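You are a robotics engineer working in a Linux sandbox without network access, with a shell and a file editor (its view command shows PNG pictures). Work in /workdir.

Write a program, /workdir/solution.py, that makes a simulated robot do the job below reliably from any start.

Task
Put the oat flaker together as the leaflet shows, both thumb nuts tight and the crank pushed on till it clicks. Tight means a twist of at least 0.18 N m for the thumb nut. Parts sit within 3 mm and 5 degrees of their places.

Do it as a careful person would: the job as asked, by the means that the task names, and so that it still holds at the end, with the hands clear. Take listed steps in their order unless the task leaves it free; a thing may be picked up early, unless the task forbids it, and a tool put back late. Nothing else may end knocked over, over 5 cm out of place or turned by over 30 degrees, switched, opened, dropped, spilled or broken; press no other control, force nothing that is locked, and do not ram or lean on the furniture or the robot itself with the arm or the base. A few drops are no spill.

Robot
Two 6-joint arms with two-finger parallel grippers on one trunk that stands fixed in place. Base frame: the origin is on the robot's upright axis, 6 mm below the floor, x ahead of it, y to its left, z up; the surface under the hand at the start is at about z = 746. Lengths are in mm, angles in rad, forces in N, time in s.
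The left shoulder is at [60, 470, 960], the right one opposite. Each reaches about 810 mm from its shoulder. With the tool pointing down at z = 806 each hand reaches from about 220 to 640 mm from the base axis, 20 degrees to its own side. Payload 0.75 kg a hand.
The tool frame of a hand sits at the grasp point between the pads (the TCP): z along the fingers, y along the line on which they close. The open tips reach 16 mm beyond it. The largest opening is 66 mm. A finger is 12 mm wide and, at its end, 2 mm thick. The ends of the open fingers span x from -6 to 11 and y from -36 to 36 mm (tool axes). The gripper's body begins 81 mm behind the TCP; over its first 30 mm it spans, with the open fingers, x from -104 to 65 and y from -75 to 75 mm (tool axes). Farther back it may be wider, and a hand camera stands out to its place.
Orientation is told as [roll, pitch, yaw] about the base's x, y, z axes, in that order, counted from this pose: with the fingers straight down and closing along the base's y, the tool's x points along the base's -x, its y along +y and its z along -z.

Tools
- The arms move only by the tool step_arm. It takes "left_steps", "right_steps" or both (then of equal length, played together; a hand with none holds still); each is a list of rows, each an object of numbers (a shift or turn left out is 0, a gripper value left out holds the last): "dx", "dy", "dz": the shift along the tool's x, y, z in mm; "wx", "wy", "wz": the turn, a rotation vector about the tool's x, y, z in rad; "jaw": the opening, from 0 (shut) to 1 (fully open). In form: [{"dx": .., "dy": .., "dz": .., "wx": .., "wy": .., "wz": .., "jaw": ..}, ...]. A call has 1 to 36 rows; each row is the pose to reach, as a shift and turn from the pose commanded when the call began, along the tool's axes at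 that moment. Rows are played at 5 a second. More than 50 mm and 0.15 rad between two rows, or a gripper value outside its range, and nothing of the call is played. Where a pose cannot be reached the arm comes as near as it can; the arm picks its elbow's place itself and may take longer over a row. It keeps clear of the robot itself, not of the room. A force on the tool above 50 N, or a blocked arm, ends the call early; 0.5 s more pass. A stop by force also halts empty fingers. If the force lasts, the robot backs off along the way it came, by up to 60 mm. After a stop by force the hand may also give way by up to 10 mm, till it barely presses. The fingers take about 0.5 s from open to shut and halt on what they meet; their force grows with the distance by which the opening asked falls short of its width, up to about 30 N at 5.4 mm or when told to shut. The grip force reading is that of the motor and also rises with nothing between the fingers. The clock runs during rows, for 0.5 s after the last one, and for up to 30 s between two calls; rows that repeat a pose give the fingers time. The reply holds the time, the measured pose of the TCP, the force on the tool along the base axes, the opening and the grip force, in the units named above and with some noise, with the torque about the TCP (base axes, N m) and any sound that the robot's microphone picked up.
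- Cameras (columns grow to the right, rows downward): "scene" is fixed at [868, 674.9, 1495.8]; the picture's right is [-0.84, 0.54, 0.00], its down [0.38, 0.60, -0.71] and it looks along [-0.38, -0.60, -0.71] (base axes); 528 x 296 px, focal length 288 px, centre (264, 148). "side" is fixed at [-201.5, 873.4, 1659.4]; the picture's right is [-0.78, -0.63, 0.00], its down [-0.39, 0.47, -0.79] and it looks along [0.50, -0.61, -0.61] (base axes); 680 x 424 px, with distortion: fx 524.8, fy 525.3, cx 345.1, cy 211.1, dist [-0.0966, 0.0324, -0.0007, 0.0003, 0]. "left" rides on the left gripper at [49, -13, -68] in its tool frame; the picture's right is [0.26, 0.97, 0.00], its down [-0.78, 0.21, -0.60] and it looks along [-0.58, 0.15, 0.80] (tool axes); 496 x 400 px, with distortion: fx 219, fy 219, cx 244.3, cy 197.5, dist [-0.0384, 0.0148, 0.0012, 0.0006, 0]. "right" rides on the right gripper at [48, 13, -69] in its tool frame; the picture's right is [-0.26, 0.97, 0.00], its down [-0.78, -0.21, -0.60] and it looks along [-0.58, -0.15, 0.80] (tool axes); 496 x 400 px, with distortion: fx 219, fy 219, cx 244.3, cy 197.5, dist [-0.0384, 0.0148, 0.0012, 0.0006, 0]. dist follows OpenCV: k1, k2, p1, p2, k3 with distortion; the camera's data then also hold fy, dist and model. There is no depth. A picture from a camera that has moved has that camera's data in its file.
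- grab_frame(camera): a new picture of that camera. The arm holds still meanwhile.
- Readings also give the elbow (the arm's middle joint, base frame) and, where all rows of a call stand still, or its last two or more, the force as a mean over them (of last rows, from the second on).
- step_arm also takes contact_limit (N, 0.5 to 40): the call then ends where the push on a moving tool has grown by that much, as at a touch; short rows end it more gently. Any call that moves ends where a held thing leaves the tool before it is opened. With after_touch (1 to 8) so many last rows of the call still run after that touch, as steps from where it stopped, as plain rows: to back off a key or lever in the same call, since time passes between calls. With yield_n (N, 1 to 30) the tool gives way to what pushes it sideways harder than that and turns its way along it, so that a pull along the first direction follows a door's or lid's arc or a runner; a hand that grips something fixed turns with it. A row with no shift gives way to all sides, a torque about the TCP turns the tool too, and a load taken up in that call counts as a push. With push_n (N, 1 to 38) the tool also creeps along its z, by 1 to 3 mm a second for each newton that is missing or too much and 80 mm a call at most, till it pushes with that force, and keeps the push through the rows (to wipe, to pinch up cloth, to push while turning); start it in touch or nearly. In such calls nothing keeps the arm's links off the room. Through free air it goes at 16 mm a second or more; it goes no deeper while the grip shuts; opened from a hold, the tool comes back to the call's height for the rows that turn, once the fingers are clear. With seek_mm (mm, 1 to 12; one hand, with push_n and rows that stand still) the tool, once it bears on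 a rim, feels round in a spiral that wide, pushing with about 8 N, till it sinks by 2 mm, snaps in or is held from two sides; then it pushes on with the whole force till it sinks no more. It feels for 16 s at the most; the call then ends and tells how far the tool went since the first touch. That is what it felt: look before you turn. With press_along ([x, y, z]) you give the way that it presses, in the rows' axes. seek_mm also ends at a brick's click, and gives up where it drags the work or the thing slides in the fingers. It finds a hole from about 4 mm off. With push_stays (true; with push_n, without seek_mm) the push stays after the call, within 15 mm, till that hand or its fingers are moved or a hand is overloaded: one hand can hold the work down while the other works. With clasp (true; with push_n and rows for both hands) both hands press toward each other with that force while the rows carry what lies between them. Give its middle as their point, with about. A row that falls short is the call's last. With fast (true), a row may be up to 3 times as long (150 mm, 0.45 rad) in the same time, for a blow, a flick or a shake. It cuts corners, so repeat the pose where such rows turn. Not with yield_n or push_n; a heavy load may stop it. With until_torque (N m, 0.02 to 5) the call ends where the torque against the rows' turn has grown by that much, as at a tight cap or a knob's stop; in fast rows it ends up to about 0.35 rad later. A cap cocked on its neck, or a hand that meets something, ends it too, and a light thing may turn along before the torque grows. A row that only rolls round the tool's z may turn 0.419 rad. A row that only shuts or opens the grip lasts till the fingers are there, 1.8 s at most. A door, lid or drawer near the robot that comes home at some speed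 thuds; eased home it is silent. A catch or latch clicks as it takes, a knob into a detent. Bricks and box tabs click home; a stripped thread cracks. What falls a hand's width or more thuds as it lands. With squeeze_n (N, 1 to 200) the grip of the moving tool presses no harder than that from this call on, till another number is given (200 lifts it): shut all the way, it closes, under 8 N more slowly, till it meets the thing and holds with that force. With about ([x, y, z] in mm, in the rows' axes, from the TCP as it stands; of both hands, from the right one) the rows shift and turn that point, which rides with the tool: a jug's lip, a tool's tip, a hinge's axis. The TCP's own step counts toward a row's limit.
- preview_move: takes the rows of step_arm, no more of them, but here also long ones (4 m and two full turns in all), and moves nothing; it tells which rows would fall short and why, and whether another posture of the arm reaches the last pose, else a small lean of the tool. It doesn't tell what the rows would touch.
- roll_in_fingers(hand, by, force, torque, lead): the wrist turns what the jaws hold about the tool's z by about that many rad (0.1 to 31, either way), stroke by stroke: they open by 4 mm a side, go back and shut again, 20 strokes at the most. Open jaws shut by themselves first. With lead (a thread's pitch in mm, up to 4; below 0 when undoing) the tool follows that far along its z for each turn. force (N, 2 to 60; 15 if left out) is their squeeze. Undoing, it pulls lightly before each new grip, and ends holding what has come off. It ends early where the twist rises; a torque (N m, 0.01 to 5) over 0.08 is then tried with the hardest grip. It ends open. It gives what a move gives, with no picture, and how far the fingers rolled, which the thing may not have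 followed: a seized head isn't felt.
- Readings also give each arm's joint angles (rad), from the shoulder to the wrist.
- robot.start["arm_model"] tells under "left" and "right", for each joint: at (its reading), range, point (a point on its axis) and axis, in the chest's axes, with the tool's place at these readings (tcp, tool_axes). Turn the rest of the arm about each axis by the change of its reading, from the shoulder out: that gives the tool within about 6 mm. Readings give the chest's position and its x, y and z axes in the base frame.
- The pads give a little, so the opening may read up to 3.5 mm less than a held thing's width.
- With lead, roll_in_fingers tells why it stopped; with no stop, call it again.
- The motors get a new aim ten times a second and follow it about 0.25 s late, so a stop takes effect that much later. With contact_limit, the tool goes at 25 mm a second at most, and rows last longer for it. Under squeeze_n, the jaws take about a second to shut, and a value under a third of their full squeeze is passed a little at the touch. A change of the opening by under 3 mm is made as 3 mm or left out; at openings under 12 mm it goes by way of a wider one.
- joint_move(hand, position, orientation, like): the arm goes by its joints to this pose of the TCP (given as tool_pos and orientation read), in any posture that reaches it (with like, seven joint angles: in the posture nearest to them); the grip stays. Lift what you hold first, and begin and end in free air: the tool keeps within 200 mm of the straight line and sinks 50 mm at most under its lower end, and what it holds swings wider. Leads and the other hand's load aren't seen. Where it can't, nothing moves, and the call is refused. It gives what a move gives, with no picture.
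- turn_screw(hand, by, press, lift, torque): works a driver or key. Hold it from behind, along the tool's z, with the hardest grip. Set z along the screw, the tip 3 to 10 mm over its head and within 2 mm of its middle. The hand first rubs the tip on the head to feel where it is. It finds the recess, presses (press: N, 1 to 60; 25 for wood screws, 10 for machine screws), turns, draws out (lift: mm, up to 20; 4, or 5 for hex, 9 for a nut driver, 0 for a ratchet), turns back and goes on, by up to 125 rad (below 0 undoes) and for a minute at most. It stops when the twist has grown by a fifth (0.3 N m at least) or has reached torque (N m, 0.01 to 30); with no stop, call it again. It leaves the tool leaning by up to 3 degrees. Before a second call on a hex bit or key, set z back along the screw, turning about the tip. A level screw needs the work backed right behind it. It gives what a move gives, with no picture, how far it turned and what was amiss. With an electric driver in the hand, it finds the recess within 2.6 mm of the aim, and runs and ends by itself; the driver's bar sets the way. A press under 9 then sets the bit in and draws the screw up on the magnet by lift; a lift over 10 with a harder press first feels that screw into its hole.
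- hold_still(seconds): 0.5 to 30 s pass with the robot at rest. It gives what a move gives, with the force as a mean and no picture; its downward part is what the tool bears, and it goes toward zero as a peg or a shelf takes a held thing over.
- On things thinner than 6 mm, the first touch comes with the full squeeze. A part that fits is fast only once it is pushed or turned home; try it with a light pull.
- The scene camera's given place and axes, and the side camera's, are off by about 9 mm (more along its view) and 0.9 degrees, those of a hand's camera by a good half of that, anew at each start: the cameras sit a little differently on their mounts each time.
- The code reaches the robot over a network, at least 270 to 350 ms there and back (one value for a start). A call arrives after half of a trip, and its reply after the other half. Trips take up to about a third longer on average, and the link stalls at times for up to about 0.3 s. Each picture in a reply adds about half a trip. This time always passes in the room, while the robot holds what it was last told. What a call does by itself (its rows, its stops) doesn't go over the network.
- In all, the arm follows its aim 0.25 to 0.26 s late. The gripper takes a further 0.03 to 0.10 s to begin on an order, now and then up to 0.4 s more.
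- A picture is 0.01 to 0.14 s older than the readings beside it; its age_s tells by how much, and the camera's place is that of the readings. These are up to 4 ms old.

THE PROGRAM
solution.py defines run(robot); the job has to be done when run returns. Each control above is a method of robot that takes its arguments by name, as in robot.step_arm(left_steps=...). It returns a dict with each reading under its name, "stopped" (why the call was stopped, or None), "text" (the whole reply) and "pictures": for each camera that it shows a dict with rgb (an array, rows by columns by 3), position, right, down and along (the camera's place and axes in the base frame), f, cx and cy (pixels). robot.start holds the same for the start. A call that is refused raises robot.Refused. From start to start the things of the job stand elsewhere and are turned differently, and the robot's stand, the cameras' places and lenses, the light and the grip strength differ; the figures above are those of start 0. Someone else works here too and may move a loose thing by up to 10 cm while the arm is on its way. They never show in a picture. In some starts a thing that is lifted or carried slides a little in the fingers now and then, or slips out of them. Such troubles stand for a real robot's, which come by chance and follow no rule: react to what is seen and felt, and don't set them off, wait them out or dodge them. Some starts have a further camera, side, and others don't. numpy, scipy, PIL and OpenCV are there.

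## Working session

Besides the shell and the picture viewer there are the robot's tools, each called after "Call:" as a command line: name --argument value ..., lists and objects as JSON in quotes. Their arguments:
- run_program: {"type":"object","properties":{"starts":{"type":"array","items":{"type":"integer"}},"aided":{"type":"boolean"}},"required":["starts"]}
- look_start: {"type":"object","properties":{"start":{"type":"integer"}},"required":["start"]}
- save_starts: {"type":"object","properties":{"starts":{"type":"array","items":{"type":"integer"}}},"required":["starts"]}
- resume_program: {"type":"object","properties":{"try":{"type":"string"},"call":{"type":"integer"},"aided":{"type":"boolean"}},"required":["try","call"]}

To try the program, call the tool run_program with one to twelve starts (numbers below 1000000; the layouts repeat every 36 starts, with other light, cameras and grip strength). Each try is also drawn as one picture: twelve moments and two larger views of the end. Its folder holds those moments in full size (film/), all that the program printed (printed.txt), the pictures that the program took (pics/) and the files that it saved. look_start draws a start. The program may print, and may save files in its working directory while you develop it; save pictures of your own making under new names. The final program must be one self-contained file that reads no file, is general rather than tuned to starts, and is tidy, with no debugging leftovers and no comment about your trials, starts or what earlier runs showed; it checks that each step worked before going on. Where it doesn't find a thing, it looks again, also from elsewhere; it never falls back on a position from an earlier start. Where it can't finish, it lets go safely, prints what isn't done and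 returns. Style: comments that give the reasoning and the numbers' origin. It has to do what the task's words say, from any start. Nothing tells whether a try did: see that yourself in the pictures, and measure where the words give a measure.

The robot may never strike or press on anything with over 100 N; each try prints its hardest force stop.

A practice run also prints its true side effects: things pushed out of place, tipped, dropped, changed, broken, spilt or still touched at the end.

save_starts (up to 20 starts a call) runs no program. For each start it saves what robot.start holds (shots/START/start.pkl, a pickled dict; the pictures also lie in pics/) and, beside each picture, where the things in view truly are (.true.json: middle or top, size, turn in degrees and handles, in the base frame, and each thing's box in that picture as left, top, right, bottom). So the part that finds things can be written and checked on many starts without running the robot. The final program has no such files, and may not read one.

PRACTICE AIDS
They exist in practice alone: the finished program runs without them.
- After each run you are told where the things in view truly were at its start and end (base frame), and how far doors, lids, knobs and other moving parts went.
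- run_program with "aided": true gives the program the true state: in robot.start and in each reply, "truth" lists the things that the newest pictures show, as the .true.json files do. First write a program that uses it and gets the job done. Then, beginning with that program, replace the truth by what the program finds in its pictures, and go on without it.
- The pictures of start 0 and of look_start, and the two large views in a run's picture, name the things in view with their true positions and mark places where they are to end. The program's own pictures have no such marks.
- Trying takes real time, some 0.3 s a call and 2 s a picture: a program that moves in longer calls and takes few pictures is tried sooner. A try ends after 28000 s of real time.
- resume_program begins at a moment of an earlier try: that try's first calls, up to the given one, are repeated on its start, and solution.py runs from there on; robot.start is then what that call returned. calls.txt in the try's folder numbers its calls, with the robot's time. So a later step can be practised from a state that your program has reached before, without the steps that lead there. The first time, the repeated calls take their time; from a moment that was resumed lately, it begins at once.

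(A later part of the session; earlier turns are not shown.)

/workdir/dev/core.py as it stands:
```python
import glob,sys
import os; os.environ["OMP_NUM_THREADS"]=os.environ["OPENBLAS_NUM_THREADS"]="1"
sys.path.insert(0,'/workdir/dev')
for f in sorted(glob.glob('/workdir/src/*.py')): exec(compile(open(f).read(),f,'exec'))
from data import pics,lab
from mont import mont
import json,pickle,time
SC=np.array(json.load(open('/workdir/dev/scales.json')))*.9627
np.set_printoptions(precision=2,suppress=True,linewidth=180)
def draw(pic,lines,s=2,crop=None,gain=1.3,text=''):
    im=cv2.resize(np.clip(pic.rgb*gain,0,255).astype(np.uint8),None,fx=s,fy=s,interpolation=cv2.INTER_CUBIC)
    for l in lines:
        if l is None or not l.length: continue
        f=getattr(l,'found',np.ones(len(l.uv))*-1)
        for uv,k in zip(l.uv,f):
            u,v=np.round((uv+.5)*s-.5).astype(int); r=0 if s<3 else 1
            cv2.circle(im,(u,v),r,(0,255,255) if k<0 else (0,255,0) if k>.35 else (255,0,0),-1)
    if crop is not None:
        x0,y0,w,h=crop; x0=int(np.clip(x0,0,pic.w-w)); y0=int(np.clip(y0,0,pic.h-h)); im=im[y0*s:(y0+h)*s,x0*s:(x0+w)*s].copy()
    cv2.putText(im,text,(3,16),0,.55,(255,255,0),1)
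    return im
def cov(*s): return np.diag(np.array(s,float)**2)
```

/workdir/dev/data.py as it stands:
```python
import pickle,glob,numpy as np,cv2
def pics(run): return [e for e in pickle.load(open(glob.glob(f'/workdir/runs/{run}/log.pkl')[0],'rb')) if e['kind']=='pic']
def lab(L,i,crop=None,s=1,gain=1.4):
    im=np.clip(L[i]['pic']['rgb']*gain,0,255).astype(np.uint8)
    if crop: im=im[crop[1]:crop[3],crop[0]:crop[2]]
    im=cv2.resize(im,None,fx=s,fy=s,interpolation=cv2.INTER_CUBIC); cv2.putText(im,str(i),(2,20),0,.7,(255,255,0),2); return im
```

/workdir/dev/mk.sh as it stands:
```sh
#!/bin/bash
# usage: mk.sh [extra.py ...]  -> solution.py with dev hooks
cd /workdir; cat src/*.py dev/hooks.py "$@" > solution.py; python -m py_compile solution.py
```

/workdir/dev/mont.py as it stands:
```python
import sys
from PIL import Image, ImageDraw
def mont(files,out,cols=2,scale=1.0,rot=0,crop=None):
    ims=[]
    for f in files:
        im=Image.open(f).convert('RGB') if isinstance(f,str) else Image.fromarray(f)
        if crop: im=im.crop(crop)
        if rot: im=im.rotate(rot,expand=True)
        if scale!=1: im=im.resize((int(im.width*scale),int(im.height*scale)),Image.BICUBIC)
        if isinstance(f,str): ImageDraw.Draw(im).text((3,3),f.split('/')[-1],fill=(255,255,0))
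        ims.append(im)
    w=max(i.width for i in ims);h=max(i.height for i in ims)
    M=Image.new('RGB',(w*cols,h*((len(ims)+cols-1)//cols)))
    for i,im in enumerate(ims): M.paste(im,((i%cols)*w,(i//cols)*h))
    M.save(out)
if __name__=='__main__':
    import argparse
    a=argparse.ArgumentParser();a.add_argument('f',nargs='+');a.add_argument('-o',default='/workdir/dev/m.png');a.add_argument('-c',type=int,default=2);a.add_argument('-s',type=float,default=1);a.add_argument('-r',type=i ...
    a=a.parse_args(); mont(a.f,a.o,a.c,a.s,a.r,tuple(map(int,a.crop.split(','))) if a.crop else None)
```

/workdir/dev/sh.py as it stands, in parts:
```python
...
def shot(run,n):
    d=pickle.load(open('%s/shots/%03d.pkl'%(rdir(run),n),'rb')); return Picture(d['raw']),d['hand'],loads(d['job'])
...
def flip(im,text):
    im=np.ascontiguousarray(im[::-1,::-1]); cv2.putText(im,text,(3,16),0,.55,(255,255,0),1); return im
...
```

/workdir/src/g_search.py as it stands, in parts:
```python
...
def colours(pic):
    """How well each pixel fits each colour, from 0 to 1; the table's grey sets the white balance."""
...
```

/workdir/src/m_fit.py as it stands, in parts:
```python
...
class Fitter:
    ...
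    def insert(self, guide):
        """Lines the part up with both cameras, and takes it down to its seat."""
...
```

```bash
cd /workdir && cat src/g_search.py; ls runs | tail -20; ls runs/048_start1012 2>/dev/null | head
```

```text
# ---------------------------------------------------------------- finding things anywhere

# A part's colour, the least share of its outline's inside that shows it, and the share of its
# edges that a picture usually shows (the polished rollers mirror what they lie on).
LOOKS = {"base": ("warm", .6, .7), "side": ("warm", .6, .62), "plate": ("warm", .6, .85), "block": ("pale", .5, .6),
         "clamp": ("dark", .4, .75), "nut": ("warm", .5, .75), "cup": ("blue", .05, .57), "brush": ("warm", .2, .6),
         "lid": ("warm", .6, .6), "hopper": ("grey", .4, .66), "long roller": ("grey", .6, .45),
         "short roller": ("grey", .6, .45), "crank": ("warm", .3, .62), "left tray": ("green", .3, .75),
         "right tray": ("green", .3, .75)}


def colours(pic):
    """How well each pixel fits each colour, from 0 to 1; the table's grey sets the white balance."""
    logs = np.log(cv2.GaussianBlur(pic.rgb.astype(np.float32), (0, 0), 1) + 8)
    red, blue, light = logs[..., 0] - logs[..., 1], logs[..., 2] - logs[..., 1], logs.mean(2)
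    table = (np.abs(red) < .15) & (np.abs(blue) < .25) & (light > np.percentile(light, 55))
    if table.sum() > 500:
        red, blue = red - np.median(red[table]), blue - np.median(blue[table])
        light = light - np.median(light[table])

    def over(value, limit, width=.1):
        return np.clip((value - limit) / width + .5, 0, 1).astype(np.float32)

    found = {"warm": over(red - blue, .36, .15) * over(red, .0), "blue": over(blue - red, .3, .15) * over(blue, .05),
             "green": over(-red - blue, .2, .1) * over(-red, .09) * over(-blue, .0)}
    grey = np.clip(1 - sum(found.values()), 0, 1)
    return dict(found, grey=grey, pale=grey * over(light, -.8, .4), dark=grey * over(-light, .6, .4))


class View:
    """A picture with the place of its camera, in which things can be sought later."""

    def __init__(self, belief, hand, pic):
        self.belief, self.pic, self.colour = belief, pic, colours(pic)
        self.camera = belief.camera(hand)
        self.back, self.leads = inv(self.camera), {}
        self.robot = belief.covers(hand, [body for body in belief.bodies if not body.hand])

    def covers(self, but=()):
        return self.robot + [(b.shape, self.back @ b.T, self.belief.size, 1.0) for b in self.belief.bodies
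                             if not b.hand and b not in but and "tray" not in b.kind]

    def shows(self, points, covers):
        """Which of these points, in the camera's frame, are in the picture with nothing in front."""
        free = self.pic.inside(self.pic.project(points)) & (points[:, 2] > 20)
        for shape, T, size, margin in covers:
            back = inv(T)
            free[free] = ~shape.hides(back[:3, 3] / size, carry(back, points[free]) / size, margin - 1)
        return free

    def lookup(self, layer, points, *first):
        uv = np.rint(self.pic.project(points)).astype(int)
        inside = self.pic.inside(uv, 1) & (points[..., 2] > 20)
        return layer[(*first, uv[..., 1] * inside, uv[..., 0] * inside)] * inside

    def unexplained(self, but=()):
        """1 where neither the robot nor a known thing is in the picture."""
        grid = np.mgrid[4:self.pic.h - 4:4, 4:self.pic.w - 4:4]
        free = self.shows(self.pic.rays(np.c_[grid[1].ravel(), grid[0].ravel()]) * 900, self.covers(but))
        return cv2.resize(free.reshape(grid[0].shape).astype(np.float32), (self.pic.w, self.pic.h))

    def guesses(self, kind, rest, spots, yaws, free):
        """Rough poses with their scores: `rest` turned by one of the yaws and set on one of the spots."""
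        shape, size, (colour, least, _) = SHAPES[kind], self.belief.size, LOOKS[kind]
        paint, found = self.colour[colour] * free, []
        # a first sieve: about the spot there is the colour, table or tray, and edges of all directions
        middles = carry(self.back, spots + carry(rest, shape.middle * size))
        width = 1 + int(2 * shape.radius * self.pic.f[0] / max(self.camera[2, 3] - spots[0, 2], 100))
        edges = np.array([cv2.dilate(layer * free, np.ones((width, width))) for layer in self.pic.nearness(4)[::2]])
        ground = cv2.blur(self.colour["pale"] + self.colour["green"], (width + 20, width + 20))
        likely = cv2.blur(paint, (width, width)) * (edges.min(0) > .15) * (ground > .2)
        spots = spots[self.lookup(likely, middles) > least / 12]
        # which edges show changes little within a tile
        tiles = np.unique(spots[:, :2] // max(100, shape.radius), axis=0, return_inverse=True)[1].ravel()
        for tile, yaw in itertools.product(np.unique(tiles), yaws):
            here = spots[tiles == tile]
            T = self.back @ level(here.mean(0), yaw) @ rest
            shifts = ((here - here.mean(0)) @ self.back[:3, :3].T)[:, None].astype(np.float32)
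            inside = self.lookup(paint, shifts + carry(T, shape.filling[:24] * size).astype(np.float32)).mean(1)
            here, shifts, inside = (a[inside > .6 * least] for a in (here, shifts, inside))
            if len(here):
                eye = inv(T)[:3, 3] / size
                p, run, weight, _ = shape.seen_from(eye)
                total = np.cumsum(weight * np.linalg.norm(np.cross(run, unit(p - eye)), axis=1))
                pick = np.searchsorted(total, (np.arange(48) + .5) / 48 * total[-1])
                pick = pick[~shape.hides(eye, p[pick])]
                q = shifts + carry(T, p[pick] * size).astype(np.float32)
                tangent = self.pic.project(q + (run[pick] @ T[:3, :3].T).astype(np.float32)) - self.pic.project(q)
                bins = np.rint(np.arctan2(tangent[..., 0], -tangent[..., 1]) / math.pi * Picture.BINS).astype(int)
                edges = self.lookup(self.pic.nearness(6 if shape.radius > 100 else 4), q, bins % Picture.BINS)
                # a long thing's ends count as much as its flanks, which any straight edge would match
                t = unit(tangent[len(here) // 2])
                edges = edges @ (t @ np.linalg.inv(t.T @ t + np.eye(2)) * t).sum(1) / 2
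                score = edges + .4 * np.minimum(inside / min(1, 1.7 * least), 1)
                found += [(score[i], level(here[i], yaw) @ rest) for i in np.argsort(-score)[:4] if score[i] > .4]
        return found

    def match(self, shape, T, P, but=(), tries=2):
        """Matches a shape that is near T, P being the covariance of that pose."""
        R, prior = both(self.back[:3, :3]), np.eye(7) * self.belief.doubt("size")[0] ** 2
        prior[:6, :6] = R @ P @ R.T
        return Match(self.pic, shape, self.back @ T, self.belief.size, prior, self.covers(but), tries)

    def paint(self, kind, match, but=()):
        """The share of a match's inside that has the part's colour, of what nothing hides."""
        points = carry(match.T, SHAPES[kind].filling * match.size)
        points = points[self.shows(points, self.covers(but))]
        return self.lookup(self.colour[LOOKS[kind][0]], points).mean() if len(points) else 0.0

    def streaks(self, T, y):
        """How clearly something runs along a roller's axis at y: only the long shaft reaches beyond 70 mm."""
        middle = carry(self.back @ T, np.array([[0, y - 4, 0], [0, y, 0], [0, y + 4, 0]]) * self.belief.size)
        if not self.shows(middle, self.covers()).all():
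            return []
        uv = self.pic.project(middle)
        normal = np.tile(unit(uv[2] - uv[0])[::-1] * [1, -1], (3, 1))
        return self.pic.peaks(uv, normal, np.zeros(3), SHAFT * self.pic.f[0] / middle[1, 2])[1][:, :2].mean(1)


def distinct(shape, scored, most):
    """The best poses that differ in more than a symmetry of the shape."""
    kept, clouds = [], []
    for _, T in sorted(scored, key=lambda s: -s[0]):
        cloud = carry(T, shape.filling)
        if all(np.linalg.norm(cloud[:30, None] - other, axis=2).min(1).mean() > 2.5 + shape.radius / 12
               for other in clouds):
            kept.append(T)
            clouds.append(cloud)
            if len(kept) == most:
                break
    return kept


class Sighting:
    """A thing's pose as several views have it together, and how well they bear it out.

    A look-alike in one picture, such as a nut for the brush seen from above, fails in the others.
    """

    CAMERA = np.diag(np.array([1.2, 1.2, 1.2, .004, .004, .004]) ** 2)  # what the arm's play leaves open

    def __init__(self, kind, T, spread, views, but=()):
        self.kind, shape, P, tally = kind, SHAPES[kind], np.diag(np.square(spread)), [np.zeros(3)]
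        self.proof = 0.0  # px of edge found, beyond what a look-alike would give
        for view in views:
            match = view.match(shape, T, P + self.CAMERA, but)
            self.proof += (match.share - .38) * match.length
            if match.seen > .2:
                # a view counts by how much of the thing it shows
                tally.append(min(match.seen, 1) ** 2 * np.array([1, match.all_round, view.paint(kind, match, but)]))
                if match.share > .6 * LOOKS[kind][2]:
                    R = both(view.camera[:3, :3])
                    info = R @ match.info[:6, :6] @ R.T
                    info = np.linalg.solve(np.eye(6) + info @ self.CAMERA, info)
                    P = np.linalg.solve(np.eye(6) + P @ info, P)
                    T = nudge(T, P @ info @ gap(view.camera @ match.T, T))
        self.T, self.weight = T, np.sum(tally, 0)[0]
        self.share, self.paint = np.sum(tally, 0)[1:] / max(self.weight, 1e-6)
        # little seen is little proof
        self.merit = (self.share / LOOKS[kind][2] - .17 / max(self.weight, .1)) * (self.paint > LOOKS[kind][1])
        if "roller" in kind:
            ends = [np.mean([b for view in views for b in view.streaks(T, y)] or [np.nan]) for y in (-81, 81)]
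            if ends[1] > .5 or (ends[0] < .5 if kind == "long roller" else ends[0] > .5):
                self.merit = 0

    def aslant(self, views):
        """The best sighting of the thing if it may lean any way."""
        best = self
        for lean in (.2, .1):
            middle = carry(best.T, SHAPES[self.kind].middle)
            best = max((Sighting(self.kind, tipped(best.T, middle, 2 * lean * axis), (5, 5, 6, lean, lean, .15), views)
                        for axis in circle(Z, 6)), key=lambda s: s.merit)
        return best


def spots_about(centre, half, step):
    grid = np.mgrid[-half[0]:half[0] + 1:step, -half[1]:half[1] + 1:step].reshape(2, -1).T
    return carry(centre, np.c_[grid, np.zeros(len(grid))])
046_start66
046_start67
046_start68
046_start69
046_start70
046_start71
046_start73
047_start62
048_start1001
048_start1002
048_start1003
048_start1004
048_start1005
048_start1006
048_start1007
048_start1008
048_start1009
048_start1010
048_start1011
048_start1012
calls.txt
film
film.png
pics
printed.txt
solution.py
```

```bash
cd /workdir && echo "CAP=260" > dev/x_cap.py && dev/mk.sh dev/x_cap.py && cat dev/tr.sh && cat dev/pm.py && cat dev/sh.py
```

```text
#!/bin/bash
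# tr.sh RUN...: only what went wrong (retries, jams, troubles), repeats folded
for r in "$@"; do echo "== $r"; grep -E "ENTRY [a-z ]* [1-9] depth|TROUBLE|FORGET|TEXT|NOLINE|JAM|UNSEEN|STRAYED|TWIST False|PULL|REFUSED|Error|VERIFY.*(False|None)" /workdir/runs/$r/log.txt | grep -v "heard: snap" | sed -E 's/^ *([0-9]+) +[0-9.]+ +/\1 /; s/ +/ /g; s/\[ /[/g; s/(NOLINE).*/\1/; s/(VERIFY.*(False|None)).*/\1/; s/; the commanded pose.*//; s/TEXT step_arm //; s/TROUBLE /!/; s/ depth .*\// /; s/ of [0-9.]*$//' | awk '{n=$1; $1=""; if(seen[$0]++<2) printf "%s%s; ",n,substr($0,1,110)}END{print ""}' | cut -c1-${W:-900}; done
"""pm.py RUN i,i,..|a:b scale cols: the run's own pictures by their order"""
import sys,glob,cv2,numpy as np,os
fs=sorted(glob.glob('/workdir/runs/%s/pics/*.png'%sys.argv[1]),key=lambda f:int(os.path.basename(f).split('_')[0])); fs=[f for f in fs if not os.path.basename(f).startswith('000')]
sel=[]
for a in sys.argv[2].split(','): sel+=list(range(*map(int,a.split(':')))) if ':' in a else [int(a)]
s=float(sys.argv[3]); cols=int(sys.argv[4]); ims=[]
ts=[l.split()[1] for l in open('/workdir/runs/%s/calls.txt'%sys.argv[1]) if 'grab_frame' in l]
for i in sel:
    im=np.ascontiguousarray(cv2.resize(cv2.imread(fs[i]),None,fx=s,fy=s,interpolation=cv2.INTER_AREA)[::-1,::-1]); cv2.putText(im,'%d %s %ss'%(i%len(fs),fs[i].split('_')[-1][0],ts[i]),(3,14),0,.45,(0,255,255),1); ims.append(im)
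while len(ims)%cols: ims.append(ims[0]*0)
cv2.imwrite('/workdir/dev/m.png',np.vstack([np.hstack(ims[i:i+cols]) for i in range(0,len(ims),cols)]))
"""sh.py RUN n,n,.. [scale cols crop]: pictures with the belief (as it was when taken, or of the end with END=1) drawn in"""
import sys,os
sys.path.insert(0,'/workdir/dev')
import core; from core import *
import io
NS=vars(core)
class U(pickle.Unpickler):
    def persistent_load(s,p): return NS[p[1]] if p[0]=='c' else SHAPES[p[1]] if p[0]=='s' else None
def loads(b):
    j=U(io.BytesIO(b)).load(); j.room.__dict__.setdefault('behind',0.); j.room.__dict__.setdefault('barred',[]); return j
def rdir(run): return run if '/' in run else '/workdir/runs/'+run
def shot(run,n):
    d=pickle.load(open('%s/shots/%03d.pkl'%(rdir(run),n),'rb')); return Picture(d['raw']),d['hand'],loads(d['job'])
def endjob(run,i=-1): return loads(pickle.load(open(sorted(glob.glob(rdir(run)+'/cp/*.pkl'))[i],'rb'))['job'])
def lines(B,hand,pic):
    back=inv(B.camera(hand)); return [Outline(pic,b.shape,back@B.where(b),B.size,B.covers(hand,[b])) for b in B.bodies]
def flip(im,text):
    im=np.ascontiguousarray(im[::-1,::-1]); cv2.putText(im,text,(3,16),0,.55,(255,255,0),1); return im
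if __name__=='__main__':
    run=sys.argv[1]; s=float(sys.argv[3]) if len(sys.argv)>3 else 1; cols=int(sys.argv[4]) if len(sys.argv)>4 else 3
    crop=tuple(map(int,sys.argv[5].split(','))) if len(sys.argv)>5 else None; ims=[]
    for n in map(int,sys.argv[2].split(',')):
        pic,hand,job=shot(run,n)
        im=draw(pic,[] if os.environ.get('RAW') else lines(job.belief,hand,pic),int(math.ceil(s)),crop)
        if s!=math.ceil(s): im=cv2.resize(im,None,fx=s/math.ceil(s),fy=s/math.ceil(s),interpolation=cv2.INTER_AREA)
        ims.append(flip(im,'%d %s'%(n,hand)))
    mont(ims,'/workdir/dev/m.png',cols)
```

Call:
run_program --starts '[1012,37,45,54]' --aided true

```text
start 1012: the program ran to its end; ended at 262 s after 93 calls; force stops 0; side effects: none; picture: runs/049_start1012/film.png
truly, at the start (base frame, mm): flaker side middle [614.0, 247.0, 795.0], turned -98.0 degrees; bearing block middle [607.0, 120.0, 749.0], turned -98.0 degrees; bearing clamp middle [523.0, 118.0, 747.0], turned -57.0 degrees; flaker side middle [606.0, 189.0, 795.0], turned -98.0 degrees; bearing block middle [598.0, 56.0, 749.0], turned -98.0 degrees; bearing clamp middle [491.0, 71.0, 747.0], turned -98.0 degrees; flake cup middle [486.0, 256.0, 765.0], turned -177.0 degrees; top plate middle [393.0, 129.0, 746.0], turned -98.0 degrees; flaker brush middle [487.0, 188.0, 796.0], turned -98.0 degrees; short roller middle [310.0, -359.0, 760.0], turned 167.0 degrees; long roller middle [379.0, -386.0, 760.0], turned 167.0 degrees; hopper middle [535.0, -346.0, 781.0], turned -146.0 degrees; hopper lid middle [491.0, -513.0, 758.0], turned -103.0 degrees; thumb nut middle [405.0, 327.0, 745.0], turned -158.0 degrees; thumb nut middle [339.0, 269.0, 743.0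], turned -89.0 degrees; crank middle [309.0, -499.0, 750.0], turned -13.0 degrees
truly, at the end (base frame, mm): flaker side middle [545.0, 137.0, 795.0], turned -75.0 degrees; bearing block middle [587.0, 16.0, 749.0], turned -76.0 degrees; bearing clamp middle [510.0, -18.0, 747.0], turned -35.0 degrees; flaker side middle [560.0, 81.0, 795.0], turned -75.0 degrees; bearing block middle [603.0, -46.0, 749.0], turned -75.0 degrees; bearing clamp middle [499.0, -74.0, 747.0], turned -75.0 degrees; flake cup middle [368.0, -32.0, 778.0], turned -58.0 degrees; top plate middle [385.0, -61.0, 746.0], turned -75.0 degrees; flaker brush middle [450.0, 34.0, 796.0], turned -67.0 degrees; short roller middle [308.0, -382.0, 760.0], turned 164.0 degrees; long roller middle [375.0, -413.0, 760.0], turned 164.0 degrees; hopper middle [533.0, -381.0, 781.0], turned -149.0 degrees; hopper lid middle [481.0, -545.0, 758.0], turned -105.0 degrees; thumb nut middle [405.0, 322.0, 743.0], turned -156.0 degrees; thumb nut middle [339.0, 269.0, 743.0], turned -89.0 degrees; crank middle [299.0, -523.0, 750.0], turned -16.0 degrees
capped

start 37: the program ran to its end; ended at 261 s after 112 calls; force stops 0; side effects: none; picture: runs/049_start37/film.png
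truly, at the start (base frame, mm): flaker side middle [536.0, 425.0, 793.0], turned -82.0 degrees; bearing block middle [590.0, 306.0, 747.0], turned 164.0 degrees; bearing clamp middle [456.0, 161.0, 741.0], turned -95.0 degrees; flaker side middle [544.0, 368.0, 793.0], turned -82.0 degrees; bearing block middle [639.0, 354.0, 743.0], turned -170.0 degrees; bearing clamp middle [413.0, 262.0, 745.0], turned 15.0 degrees; flake cup middle [428.0, 420.0, 763.0], turned -123.0 degrees; top plate middle [358.0, 252.0, 744.0], turned -82.0 degrees; flaker brush middle [432.0, 334.0, 794.0], turned -82.0 degrees; short roller middle [411.0, -304.0, 759.0], turned -173.0 degrees; long roller middle [484.0, -307.0, 759.0], turned -173.0 degrees; hopper middle [610.0, -256.0, 779.0], turned -83.0 degrees; hopper lid middle [643.0, -393.0, 756.0], turned 148.0 degrees; thumb nut middle [512.0, 273.0, 746.0], turned -76.0 degrees; thumb nut middle [283.0, 288.0, 742.0], turned -63.0 degrees; crank middle [456.0, -436.0, 748.0], turned 7.0 degrees
truly, at the end (base frame, mm): flaker side middle [515.0, 71.0, 806.0], turned 99.0 degrees; bearing block middle [590.0, 306.0, 747.0], turned 164.0 degrees; bearing clamp middle [456.0, 161.0, 741.0], turned -95.0 degrees; flaker side middle [544.0, 368.0, 793.0], turned -82.0 degrees; bearing block middle [639.0, 354.0, 743.0], turned -170.0 degrees; bearing clamp middle [413.0, 262.0, 745.0], turned 15.0 degrees; flake cup middle [523.0, 17.0, 776.0], turned -37.0 degrees; top plate middle [358.0, 252.0, 744.0], turned -82.0 degrees; flaker brush middle [432.0, 334.0, 794.0], turned -82.0 degrees; short roller middle [411.0, -304.0, 759.0], turned -173.0 degrees; long roller middle [484.0, -307.0, 759.0], turned -173.0 degrees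; hopper middle [610.0, -256.0, 779.0], turned -83.0 degrees; hopper lid middle [643.0, -393.0, 756.0], turned 148.0 degrees; thumb nut middle [512.0, 273.0, 746.0], turned -76.0 degrees; thumb nut middle [283.0, 288.0, 742.0], turned -63.0 degrees; crank middle [456.0, -436.0, 748.0], turned 7.0 degrees
capped

start 45: the program ran to its end; ended at 261 s after 90 calls; force stops 0; side effects: none; picture: runs/049_start45/film.png
truly, at the start (base frame, mm): flaker side middle [531.0, 396.0, 804.0], turned -84.0 degrees; bearing block middle [622.0, 406.0, 753.0], turned -154.0 degrees; bearing clamp middle [275.0, 238.0, 752.0], turned -170.0 degrees; flaker side middle [537.0, 338.0, 804.0], turned -84.0 degrees; bearing block middle [442.0, 130.0, 753.0], turned -89.0 degrees; bearing clamp middle [558.0, 284.0, 756.0], turned -27.0 degrees; flake cup middle [419.0, 375.0, 774.0], turned -84.0 degrees; top plate middle [346.0, 231.0, 755.0], turned -84.0 degrees; flaker brush middle [423.0, 309.0, 805.0], turned -84.0 degrees; short roller middle [391.0, -317.0, 770.0], turned -173.0 degrees; long roller middle [465.0, -320.0, 770.0], turned -173.0 degrees; hopper middle [558.0, -234.0, 790.0], turned -71.0 degrees; hopper lid middle [610.0, -401.0, 767.0], turned -83.0 degrees; thumb nut middle [345.0, 441.0, 753.0], turned -28.0 degrees; thumb nut middle [451.0, 206.0, 757.0], turned -115.0 degrees; crank middle [436.0, -448.0, 759.0], turned 7.0 degrees
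truly, at the end (base frame, mm): flaker side middle [531.0, 396.0, 804.0], turned -84.0 degrees; bearing block middle [622.0, 406.0, 753.0], turned -154.0 degrees; bearing clamp middle [275.0, 238.0, 752.0], turned -170.0 degrees; flaker side middle [537.0, 338.0, 804.0], turned -84.0 degrees; bearing block middle [442.0, 130.0, 753.0], turned -89.0 degrees; bearing clamp middle [558.0, 284.0, 756.0], turned -27.0 degrees; flake cup middle [500.0, -11.0, 790.0], turned -4.0 degrees; top plate middle [346.0, 231.0, 755.0], turned -84.0 degrees; flaker brush middle [423.0, 309.0, 805.0], turned -84.0 degrees; short roller middle [391.0, -317.0, 770.0], turned -173.0 degrees; long roller middle [465.0, -320.0, 770.0], turned -173.0 degrees; hopper middle [558.0, -234.0, 790.0], turned -71.0 degrees; hopper lid middle [610.0, -401.0, 767.0], turned -83.0 degrees; thumb nut middle [345.0, 441.0, 753.0], turned -28.0 degrees; thumb nut middle [451.0, 206.0, 757.0], turned -115.0 degrees; crank middle [436.0, -448.0, 759.0], turned 7.0 degrees
capped

start 54: the program ran to its end; ended at 261 s after 104 calls; force stops 0; side effects: fl side1 is still touched; picture: runs/049_start54/film.png
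truly, at the start (base frame, mm): flaker side middle [570.0, 389.0, 810.0], turned -90.0 degrees; bearing block middle [580.0, 259.0, 763.0], turned -90.0 degrees; bearing clamp middle [470.0, 260.0, 761.0], turned -90.0 degrees; flaker side middle [570.0, 329.0, 810.0], turned -90.0 degrees; bearing block middle [571.0, 202.0, 763.0], turned -67.0 degrees; bearing clamp middle [439.0, 209.0, 761.0], turned -59.0 degrees; flake cup middle [453.0, 380.0, 779.0], turned -90.0 degrees; top plate middle [363.0, 240.0, 760.0], turned -90.0 degrees; flaker brush middle [450.0, 312.0, 811.0], turned -90.0 degrees; short roller middle [330.0, -306.0, 775.0], turned -178.0 degrees; long roller middle [405.0, -315.0, 775.0], turned -178.0 degrees; hopper middle [518.0, -238.0, 796.0], turned 67.0 degrees; hopper lid middle [508.0, -384.0, 772.0], turned -116.0 degrees; thumb nut middle [294.0, 219.0, 757.0], turned 136.0 degrees; thumb nut middle [342.0, 417.0, 763.0], turned 99.0 degrees; crank middle [364.0, -445.0, 764.0], turned 2.0 degrees
truly, at the end (base frame, mm): flaker side middle [570.0, 389.0, 810.0], turned -90.0 degrees; bearing block middle [580.0, 259.0, 763.0], turned -90.0 degrees; bearing clamp middle [470.0, 260.0, 761.0], turned -90.0 degrees; flaker side middle [493.0, 41.0, 824.0], turned -90.0 degrees; bearing block middle [571.0, 202.0, 763.0], turned -67.0 degrees; bearing clamp middle [439.0, 209.0, 761.0], turned -59.0 degrees; flake cup middle [492.0, -16.0, 792.0], turned -29.0 degrees; top plate middle [363.0, 240.0, 760.0], turned -90.0 degrees; flaker brush middle [450.0, 312.0, 811.0], turned -90.0 degrees; short roller middle [330.0, -306.0, 775.0], turned -178.0 degrees; long roller middle [405.0, -315.0, 775.0], turned -178.0 degrees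; hopper middle [518.0, -238.0, 796.0], turned 67.0 degrees; hopper lid middle [508.0, -384.0, 772.0], turned -116.0 degrees; thumb nut middle [294.0, 219.0, 757.0], turned 136.0 degrees; thumb nut middle [342.0, 417.0, 763.0], turned 99.0 degrees; crank middle [364.0, -445.0, 764.0], turned 2.0 degrees
capped
```

```bash
cd /workdir && grep -vE "^ *[0-9]+ +[0-9.]+ +(match|TRUTH)" runs/049_start1012/log.txt | awk '$1>=28' | cut -c1-170 | head -150
```

```text
  28   81.9   move left v42 to [354.3 -79.1 952.1] err [-0.5  0.1 -3.4] [ 0.2  0.2 -0. ] w 66.0 F [-0.9, 2.9, 2.7]
  29   81.9 PIC 12 left
  30   86.0   move left v42 to [ 347.3  -36.7 1001.3] err [-0.9 -0.6  0.2] [-0.4  0.   0.2] w 66.0 F [5.2, -12.3, 0.3]
  31   86.0 PIC 13 left
  32   92.7   move left v42 to [439.8  38.1 990.4] err [-1.3  0.6 -0.7] [0.3 0.2 0.1] w 66.0 F [-2.1, 1.0, 2.5]
  33   92.7 PIC 14 left
  34   98.0   move left v42 to [398.4 117.1 957.4] err [1.4 0.4 0.6] [ 0.  -0.3  0.2] w 66.0 F [-8.7, 10.5, -1.6]
  35   98.0 PIC 15 left
  36  101.3   move left v42 to [422.2 288.6 957.3] err [ 0.  -1.2  0.4] [-0.  -0.3  0.1] w 66.0 F [9.4, -5.7, 0.7]
  37  101.3 PIC 16 left
  38  104.2   move left v42 to [544.2 253.7 951.8] err [-0.4  1.   0. ] [-0.  -0.   0.2] w 66.0 F [-10.5, 6.1, -1.1]
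  39  104.2 PIC 17 left
  40  107.7   move left v42 to [523.8 121.6 952. ] err [-0.5 -0.3  0.2] [-0.   0.   0.1] w 66.0 F [-12.8, 9.9, -3.0]
  41  107.7 PIC 18 left
  42  112.3   move left v42 to [458.1 156.  952.2] err [1.2 0.5 0.3] [ 0.3 -0.2  0.1] w 66.0 F [11.0, -9.8, -0.2]
  43  112.3 PIC 19 left
  44  117.5   move left v42 to [457.3 228.3 952.1] err [-0.1 -0.   0.2] [-0.1 -0.1 -0.1] w 66.0 F [9.8, -5.9, -0.4]
  45  117.5 PIC 20 left
  46  121.6   move left v42 to [341.5 207.5 957.3] err [ 1.4 -0.4  0.4] [ 0.   0.  -0.2] w 66.0 F [8.6, -5.5, -0.7]
  47  121.6 PIC 21 left
  47  121.6   sighting cup 0.89 w4.1 p0.44 [489. 261. 735.]
  47  121.6   sighting cup 0.90 w4.1 p0.45 [489. 260. 735.]
  47  121.6   sighting cup 0.70 w4.1 p0.42 [501. 270. 736.]
  47  121.6   sighting cup 0.95 w4.1 p0.45 [484. 260. 737.]
  47  121.6   sighting cup 0.95 w4.1 p0.45 [484. 260. 738.]
  47  121.6   sighting cup 0.68 w4.1 p0.49 [483. 260. 791.]
  47  121.6 TWINS cup 0 [418, 63] [1.25 1.25]
  47  121.6   sighting block 0.88 w4.0 p0.56 [599.  57. 735.]
  47  121.6   sighting block 0.97 w4.7 p0.63 [607. 122. 734.]
  47  121.6   sighting block 0.97 w4.7 p0.63 [605. 123. 736.]
  47  121.6   sighting block 0.86 w3.9 p0.56 [598.  58. 736.]
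  47  121.6   sighting block 0.96 w4.7 p0.63 [606. 122. 736.]
  47  121.6   sighting block 0.97 w4.7 p0.63 [606. 123. 736.]
  47  121.6   sighting block 0.69 w4.7 p0.59 [604. 113. 745.]
  47  121.6   sighting block 0.70 w4.7 p0.58 [607. 132. 746.]
  47  121.6   sighting block 0.97 w4.6 p0.62 [606. 123. 756.]
  47  121.6 TWINS block 0 [306, 35, 48, 208] [1.25 1.25 1.25 1.25]
  47  121.6   sighting block 0.86 w4.0 p0.56 [597.  58. 736.]
  47  121.6   sighting block 0.85 w4.0 p0.56 [597.  58. 736.]
  47  121.6   sighting block 0.62 w4.0 p0.53 [596.  49. 746.]
  47  121.6   sighting block 0.67 w4.0 p0.53 [599.  68. 746.]
  47  121.6   sighting block 0.88 w4.0 p0.55 [597.  59. 756.]
  47  121.6 TWINS block 0 [234, 11, 48, 151] [1.25 1.25 1.25 1.25]
  47  121.6   sighting nut 0.94 w2.4 p0.94 [334. 271. 733.]
  47  121.6   sighting nut 0.97 w2.5 p0.93 [335. 273. 730.]
  47  121.6   sighting nut 0.90 w2.4 p0.93 [336. 272. 731.]
  47  121.6   sighting nut 0.93 w2.5 p0.93 [336. 272. 731.]
  47  121.6   sighting nut 0.68 w2.3 p0.91 [335. 272. 754.]
  47  121.6 TWINS nut 0 [120, 71] [1.25 1.25]
  47  121.6   sighting brush 0.50 w2.6 p0.25 [654. 188. 732.]
  48  132.6   move left v42 to [528.5 271.6 996.5] err [0.8 1.3 0.3] [ 0.  -0.1  0.2] w 66.0 F [-6.8, 1.6, -1.3]
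  49  132.6 PIC 22 left
  50  136.7   move left v42 to [515.8 126.1 995.2] err [-0.1 -0.  -1. ] [-0.1  0.   0.3] w 66.0 F [-11.1, 12.1, -4.8]
  51  136.7 PIC 23 left
  52  140.8   move left v42 to [537.1 179.  968. ] err [-0.8 -0.2 -0.1] [ 0.2  0.2 -0.1] w 66.0 F [11.5, -9.9, 0.5]
  53  140.8 PIC 24 left
  53  140.8   sighting clamp 0.94 w1.1 p0.52 [490.  69. 733.]
  53  140.8   sighting clamp 0.84 w1.0 p0.51 [489.  64. 742.]
  53  140.8   sighting clamp 0.93 w1.1 p0.50 [490.  72. 734.]
  53  140.8   sighting clamp 0.88 w1.1 p0.48 [490.  71. 734.]
  53  140.8   sighting clamp 0.74 w1.0 p0.51 [489.  63. 742.]
  53  140.8   sighting clamp 0.79 w1.0 p0.49 [491.  80. 742.]
  53  140.8 TWINS clamp 0 [131, 103, 121] [1.25 1.25 1.25]
  53  140.8   sighting brush 0.49 w3.2 p0.20 [655. 185. 733.]
  53  140.8   sighting brush 0.43 w0.9 p0.54 [ 547. -150.  762.]
  54  156.5   move left v42 to [368.1 -30.7 978.2] err [-2.  -0.8  0.4] [-0.1  0.1  0.2] w 66.0 F [5.3, -11.0, -1.0]
  55  156.5 PIC 25 left
  56  158.5   move left v42 to [369.8 -29.4 975.7] err [-0.4  0.4 -2.1] [ 0.4  0.  -0.3] w 66.0 F [4.5, -11.8, -0.1]
  57  158.5 PIC 26 left
  57  158.5   sighting side 0.51 w1.7 p0.82 [484. -93. 773.]
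  57  158.5   sighting brush 0.41 w1.8 p0.87 [493. -73. 764.]
  58  170.7   move left v42 to [417.2  44.2 952.6] err [0.1 0.  0.8] [-0.2 -0.2 -0.3] w 66.0 F [-8.5, 9.9, -2.1]
  59  170.7 PIC 27 left
  59  170.7   sighting clamp 0.71 w4.9 p0.41 [525. 115. 744.]
  59  170.7   sighting clamp 0.73 w4.9 p0.42 [517. 128. 745.]
  59  170.7   sighting clamp 0.71 w4.9 p0.42 [517. 128. 745.]
  59  170.7   sighting clamp 0.61 w4.9 p0.42 [516. 129. 748.]
  59  170.7   sighting clamp 0.65 w4.9 p0.42 [516. 128. 748.]
  59  170.7   sighting clamp 0.94 w4.9 p0.41 [520. 122. 739.]
  59  170.7 TWINS clamp 1 [168, 385] [1.25 1.25]
  59  170.7   sighting brush 0.44 w1.8 p0.44 [ 549. -155.  759.]
  59  170.7   sighting brush 0.50 w3.8 p0.23 [655. 185. 733.]
  59  170.7   sighting brush 0.41 w1.8 p0.41 [ 546. -149.  762.]
  60  181.4   move left v42 to [463.  357.7 952.2] err [0.1 1.5 0.4] [ 0.1 -0.1  0.3] w 66.0 F [9.2, -3.0, -0.5]
  61  181.4 PIC 28 left
  61  181.4   sighting brush 0.44 w1.6 p0.48 [ 549. -155.  759.]
  61  181.4   sighting brush 0.50 w3.8 p0.23 [655. 185. 733.]
  61  181.4   sighting brush 0.40 w1.6 p0.45 [ 547. -149.  762.]
  61  181.4 size 0.98
  61  181.4 left zero [ -3.53  11.33 -11.73  28.18  35.35 -56.87] give [ 0.   -0.24 -0.1   0.47 -0.76  0.  ] seat [-7.5  -2.54  4.38 -1.7   6.32 -0.89] learnt [-0.  0.  1
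  61  181.4 right zero [ 20.09   6.41  -2.38 -45.01   3.3  -25.49] give [ 0.   -0.1  -0.15 -0.64  0.55  0.  ] seat [-3.04  4.78  4.96 -2.36 -2.02  7.91] learnt [-3.  2.  
  61  181.4 BODY base [ 485.4 -140.7  813.6] yaw -8 tilt 0.0 
  61  181.4 BODY right tray [ 413.8 -432.3  745.5] yaw -13 tilt 0.1 
  61  181.4 BODY lid [ 491.  -519.5  751.6] yaw 0 tilt 0.1 
  61  181.4 BODY hopper [ 535.2 -351.4  780.1] yaw 1 tilt 0.6 
  61  181.4 BODY long roller [ 377.2 -391.2  759.7] yaw -13 tilt 0.1 
  61  181.4 BODY short roller [ 309.8 -363.9  757.5] yaw 167 tilt 0.1 
  61  181.4 BODY crank [ 307.3 -503.2  748.5] yaw -13 tilt 89.9 
  61  181.4 BODY cup [483.1 259.8 763.7] yaw 1 tilt 0.7 
  61  181.4 BODY block [605.8 122.4 745.2] yaw 173 tilt 0.7 
  61  181.4 BODY block [597.7  58.5 744.5] yaw 172 tilt 0.7 
  61  181.4 BODY nut [335.7 272.3 739.7] yaw -0 tilt 0.0 
  61  181.4 BODY clamp [489.9  73.5 743.7] yaw 173 tilt 0.1 
  61  181.4 BODY clamp [520.3 121.5 746.4] yaw 33 tilt 0.8 
  61  181.4 CHECKPOINT prepared cpu 67
  61  181.4 CHECKPOINT attempt cup cpu 67
  61  181.4 TAKE cup left cost 3.0 tilt 7 w 54.1 spot [360. -23. 732.]
  62  191.3   move left v42 to [485.3 259.8 847.2] err [ 0.9  0.1 -0.5] [ 0.1 -0.1 -0.1] w 66.0 F [0.5, 0.1, 3.2]
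  63  191.3 PIC 29 left
  64  194.7   move left v6 to [483.2 258.9 815.2] err [ 0.2 -0.2 -0.2] [-0.   0.3  0.2] w 66.0 F [0.6, -0.4, 3.4]
  65  194.7 PIC 30 left
  66  197.7   move left v6 to [481.8 259.4 793. ] err [ 0.   0.5 -0.1] [0.1 0.3 0.2] w 66.0 F [0.3, -0.5, 2.8]
  67  200.0   grip left 0.0 -> 53.8
  67  200.0   sighting cup 1.36 w2.0 p0.51 [484. 260. 739.]
  67  200.0   sighting cup 0.89 w2.0 p0.49 [484. 260. 791.]
  67  200.0 TWINS cup 0 [759, 124] [1.23 1.  ]
  68  202.8   move left v7 to [481.4 258.2 837.3] err [ 0.6 -1.3  0.1] [-0.1 -0.1 -0.1] w 54.3 F [1.0, 0.3, -6.4]
  69  202.8 PIC 31 left
  69  202.8   load [10.24 -0.12 56.48] doubt [0.26 0.18 0.42 0.33 0.14 2.16]
  70  208.6   move left v28 to [355.1 -26.9 822.2] err [-6.1 -1.7 -2.2] [ 0.2  0.2 -0.5] w 53.1 F [-2.6, 1.6, 1.4]
  71  208.6 PIC 32 left
  71  208.6   load [14.21 -2.26 57.42] doubt [0.26 0.18 0.45 0.29 0.17 2.26]
  72  212.5   move left v6 to [368.  -35.8 810.8] err [ 4.4 -5.8 15.1] [-1.5 -0.8  0.1] w 53.1 F [0.3, 0.0, 11.4]
  73  214.7   move left v6 to [368.3 -36.8 810.5] err [ 4.7 -6.7 14.8] [-2.1 -1.   0.1] w 53.1 F [2.2, -3.1, 12.2]
  74  217.4   move left v6 to [368.2 -36.1 810.5] err [ 4.6 -6.  14.8] [-1.8 -1.   0.2] w 53.1 F [4.2, -5.9, 15.4]
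  75  220.7   move left v3 to [369.  -37.4 810.6] err [ 5.4 -7.4 21.9] [-2.3 -1.4 -0.1] w 53.1 F [2.6, -5.0, 17.3]
  76  222.4   grip left 66.0 -> 66.0
  77  225.8   move left v6 to [363.8 -28.6 846.2] err [ 2.9 -0.1  1.7] [-0.2 -0.2  0.2] w 66.0 F [2.5, -3.9, -4.9]
  78  225.8 PIC 33 left
  78  225.8 FORGET block
  78  225.8 FORGET clamp
  78  225.8 FORGET cup
  78  225.8 CHECKPOINT attempt cup cpu 70
  78  225.8 STRAYED
  79  234.4   move left v42 to [ 343.5  -24.1 1068.1] err [2.7 1.2 2.1] [-0.  -0.1  0.2] w 66.0 F [2.3, -3.7, -3.4]
  80  234.4 PIC 34 left
  80  234.4 SLID base [ 505.84 -215.96  756.1 ] 14.47
  81  237.8   move left v42 to [396.3 117.  956.2] err [-0.8  0.3 -0.7] [ 0.1  0.  -0.2] w 66.0 F [1.4, -3.3, 3.0]
  82  237.8 PIC 35 left
  82  237.8 FORGET clamp
  83  241.0   move left v42 to [422.  289.3 957. ] err [-0.2 -0.5  0.1] [-0.2 -0.2 -0.3] w 66.0 F [9.1, -4.4, 0.6]
  84  241.0 PIC 36 left
  85  244.1   move left v42 to [544.5 253.5 953. ] err [-0.1  0.8  1.2] [-0.2 -0.1  0. ] w 66.0 F [-10.3, 7.0, -1.1]
  86  244.1 PIC 37 left
  86  244.1 FORGET block
  87  247.8   move left v42 to [524.9 121.7 952.6] err [ 0.6 -0.2  0.8] [-0.2  0.1  0.3] w 66.0 F [-12.9, 10.0, -1.8]
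  88  247.8 PIC 38 left
  89  252.1   move left v42 to [456.  155.6 952.2] err [-0.9  0.1  0.4] [ 0.1  0.1 -0.1] w 66.0 F [10.5, -9.5, 0.9]
  90  252.1 PIC 39 left
  91  257.3   move left v42 to [457.7 228.2 950.8] err [ 0.2 -0.2 -1. ] [-0.1  0.2 -0.1] w 66.0 F [8.2, -6.3, 0.3]
```

```bash
cd /workdir && cat dev/core.py | head -40; cat > dev/t53.py <<'E'
import sys; sys.path.insert(0,'/workdir/dev')
from sh import *
ims=[]
for n in map(int,sys.argv[2].split(',')):
    pic,hand,job=shot(sys.argv[1],n)
    c=colours(pic)
    ims.append(flip(pic.rgb.copy(),str(n)))
    ims.append(flip((np.dstack([c['warm'],c['green'],c['blue']])*255+c['pale'][...,None]*90).clip(0,255).astype(np.uint8),''))
    logs = np.log(cv2.GaussianBlur(pic.rgb.astype(np.float32), (0, 0), 1) + 8)
    red, blue, light = logs[..., 0] - logs[..., 1], logs[..., 2] - logs[..., 1], logs.mean(2)
    table = (np.abs(red) < .15) & (np.abs(blue) < .25) & (light > np.percentile(light, 55))
    print(n,table.sum(),np.median(red[table]),np.median(blue[table]),np.median(light[table]))
mont(ims,'/workdir/dev/m.png',4)
E
python dev/t53.py 049_start1012 15,17,19,7
```

```text
import glob,sys
import os; os.environ["OMP_NUM_THREADS"]=os.environ["OPENBLAS_NUM_THREADS"]="1"
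sys.path.insert(0,'/workdir/dev')
for f in sorted(glob.glob('/workdir/src/*.py')): exec(compile(open(f).read(),f,'exec'))
from data import pics,lab
from mont import mont
import json,pickle,time
SC=np.array(json.load(open('/workdir/dev/scales.json')))*.9627
np.set_printoptions(precision=2,suppress=True,linewidth=180)
def draw(pic,lines,s=2,crop=None,gain=1.3,text=''):
    im=cv2.resize(np.clip(pic.rgb*gain,0,255).astype(np.uint8),None,fx=s,fy=s,interpolation=cv2.INTER_CUBIC)
    for l in lines:
        if l is None or not l.length: continue
        f=getattr(l,'found',np.ones(len(l.uv))*-1)
        for uv,k in zip(l.uv,f):
            u,v=np.round((uv+.5)*s-.5).astype(int); r=0 if s<3 else 1
            cv2.circle(im,(u,v),r,(0,255,255) if k<0 else (0,255,0) if k>.35 else (255,0,0),-1)
    if crop is not None:
        x0,y0,w,h=crop; x0=int(np.clip(x0,0,pic.w-w)); y0=int(np.clip(y0,0,pic.h-h)); im=im[y0*s:(y0+h)*s,x0*s:(x0+w)*s].copy()
    cv2.putText(im,text,(3,16),0,.55,(255,255,0),1)
    return im
def cov(*s): return np.diag(np.array(s,float)**2)
15 3597 -0.025875568 -0.20455074 4.924883
17 13469 -0.045749664 -0.16685963 4.86106
19 11740 -0.044281244 -0.17465639 4.940996
7 82720 -0.10344863 0.058744907 5.038554
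```

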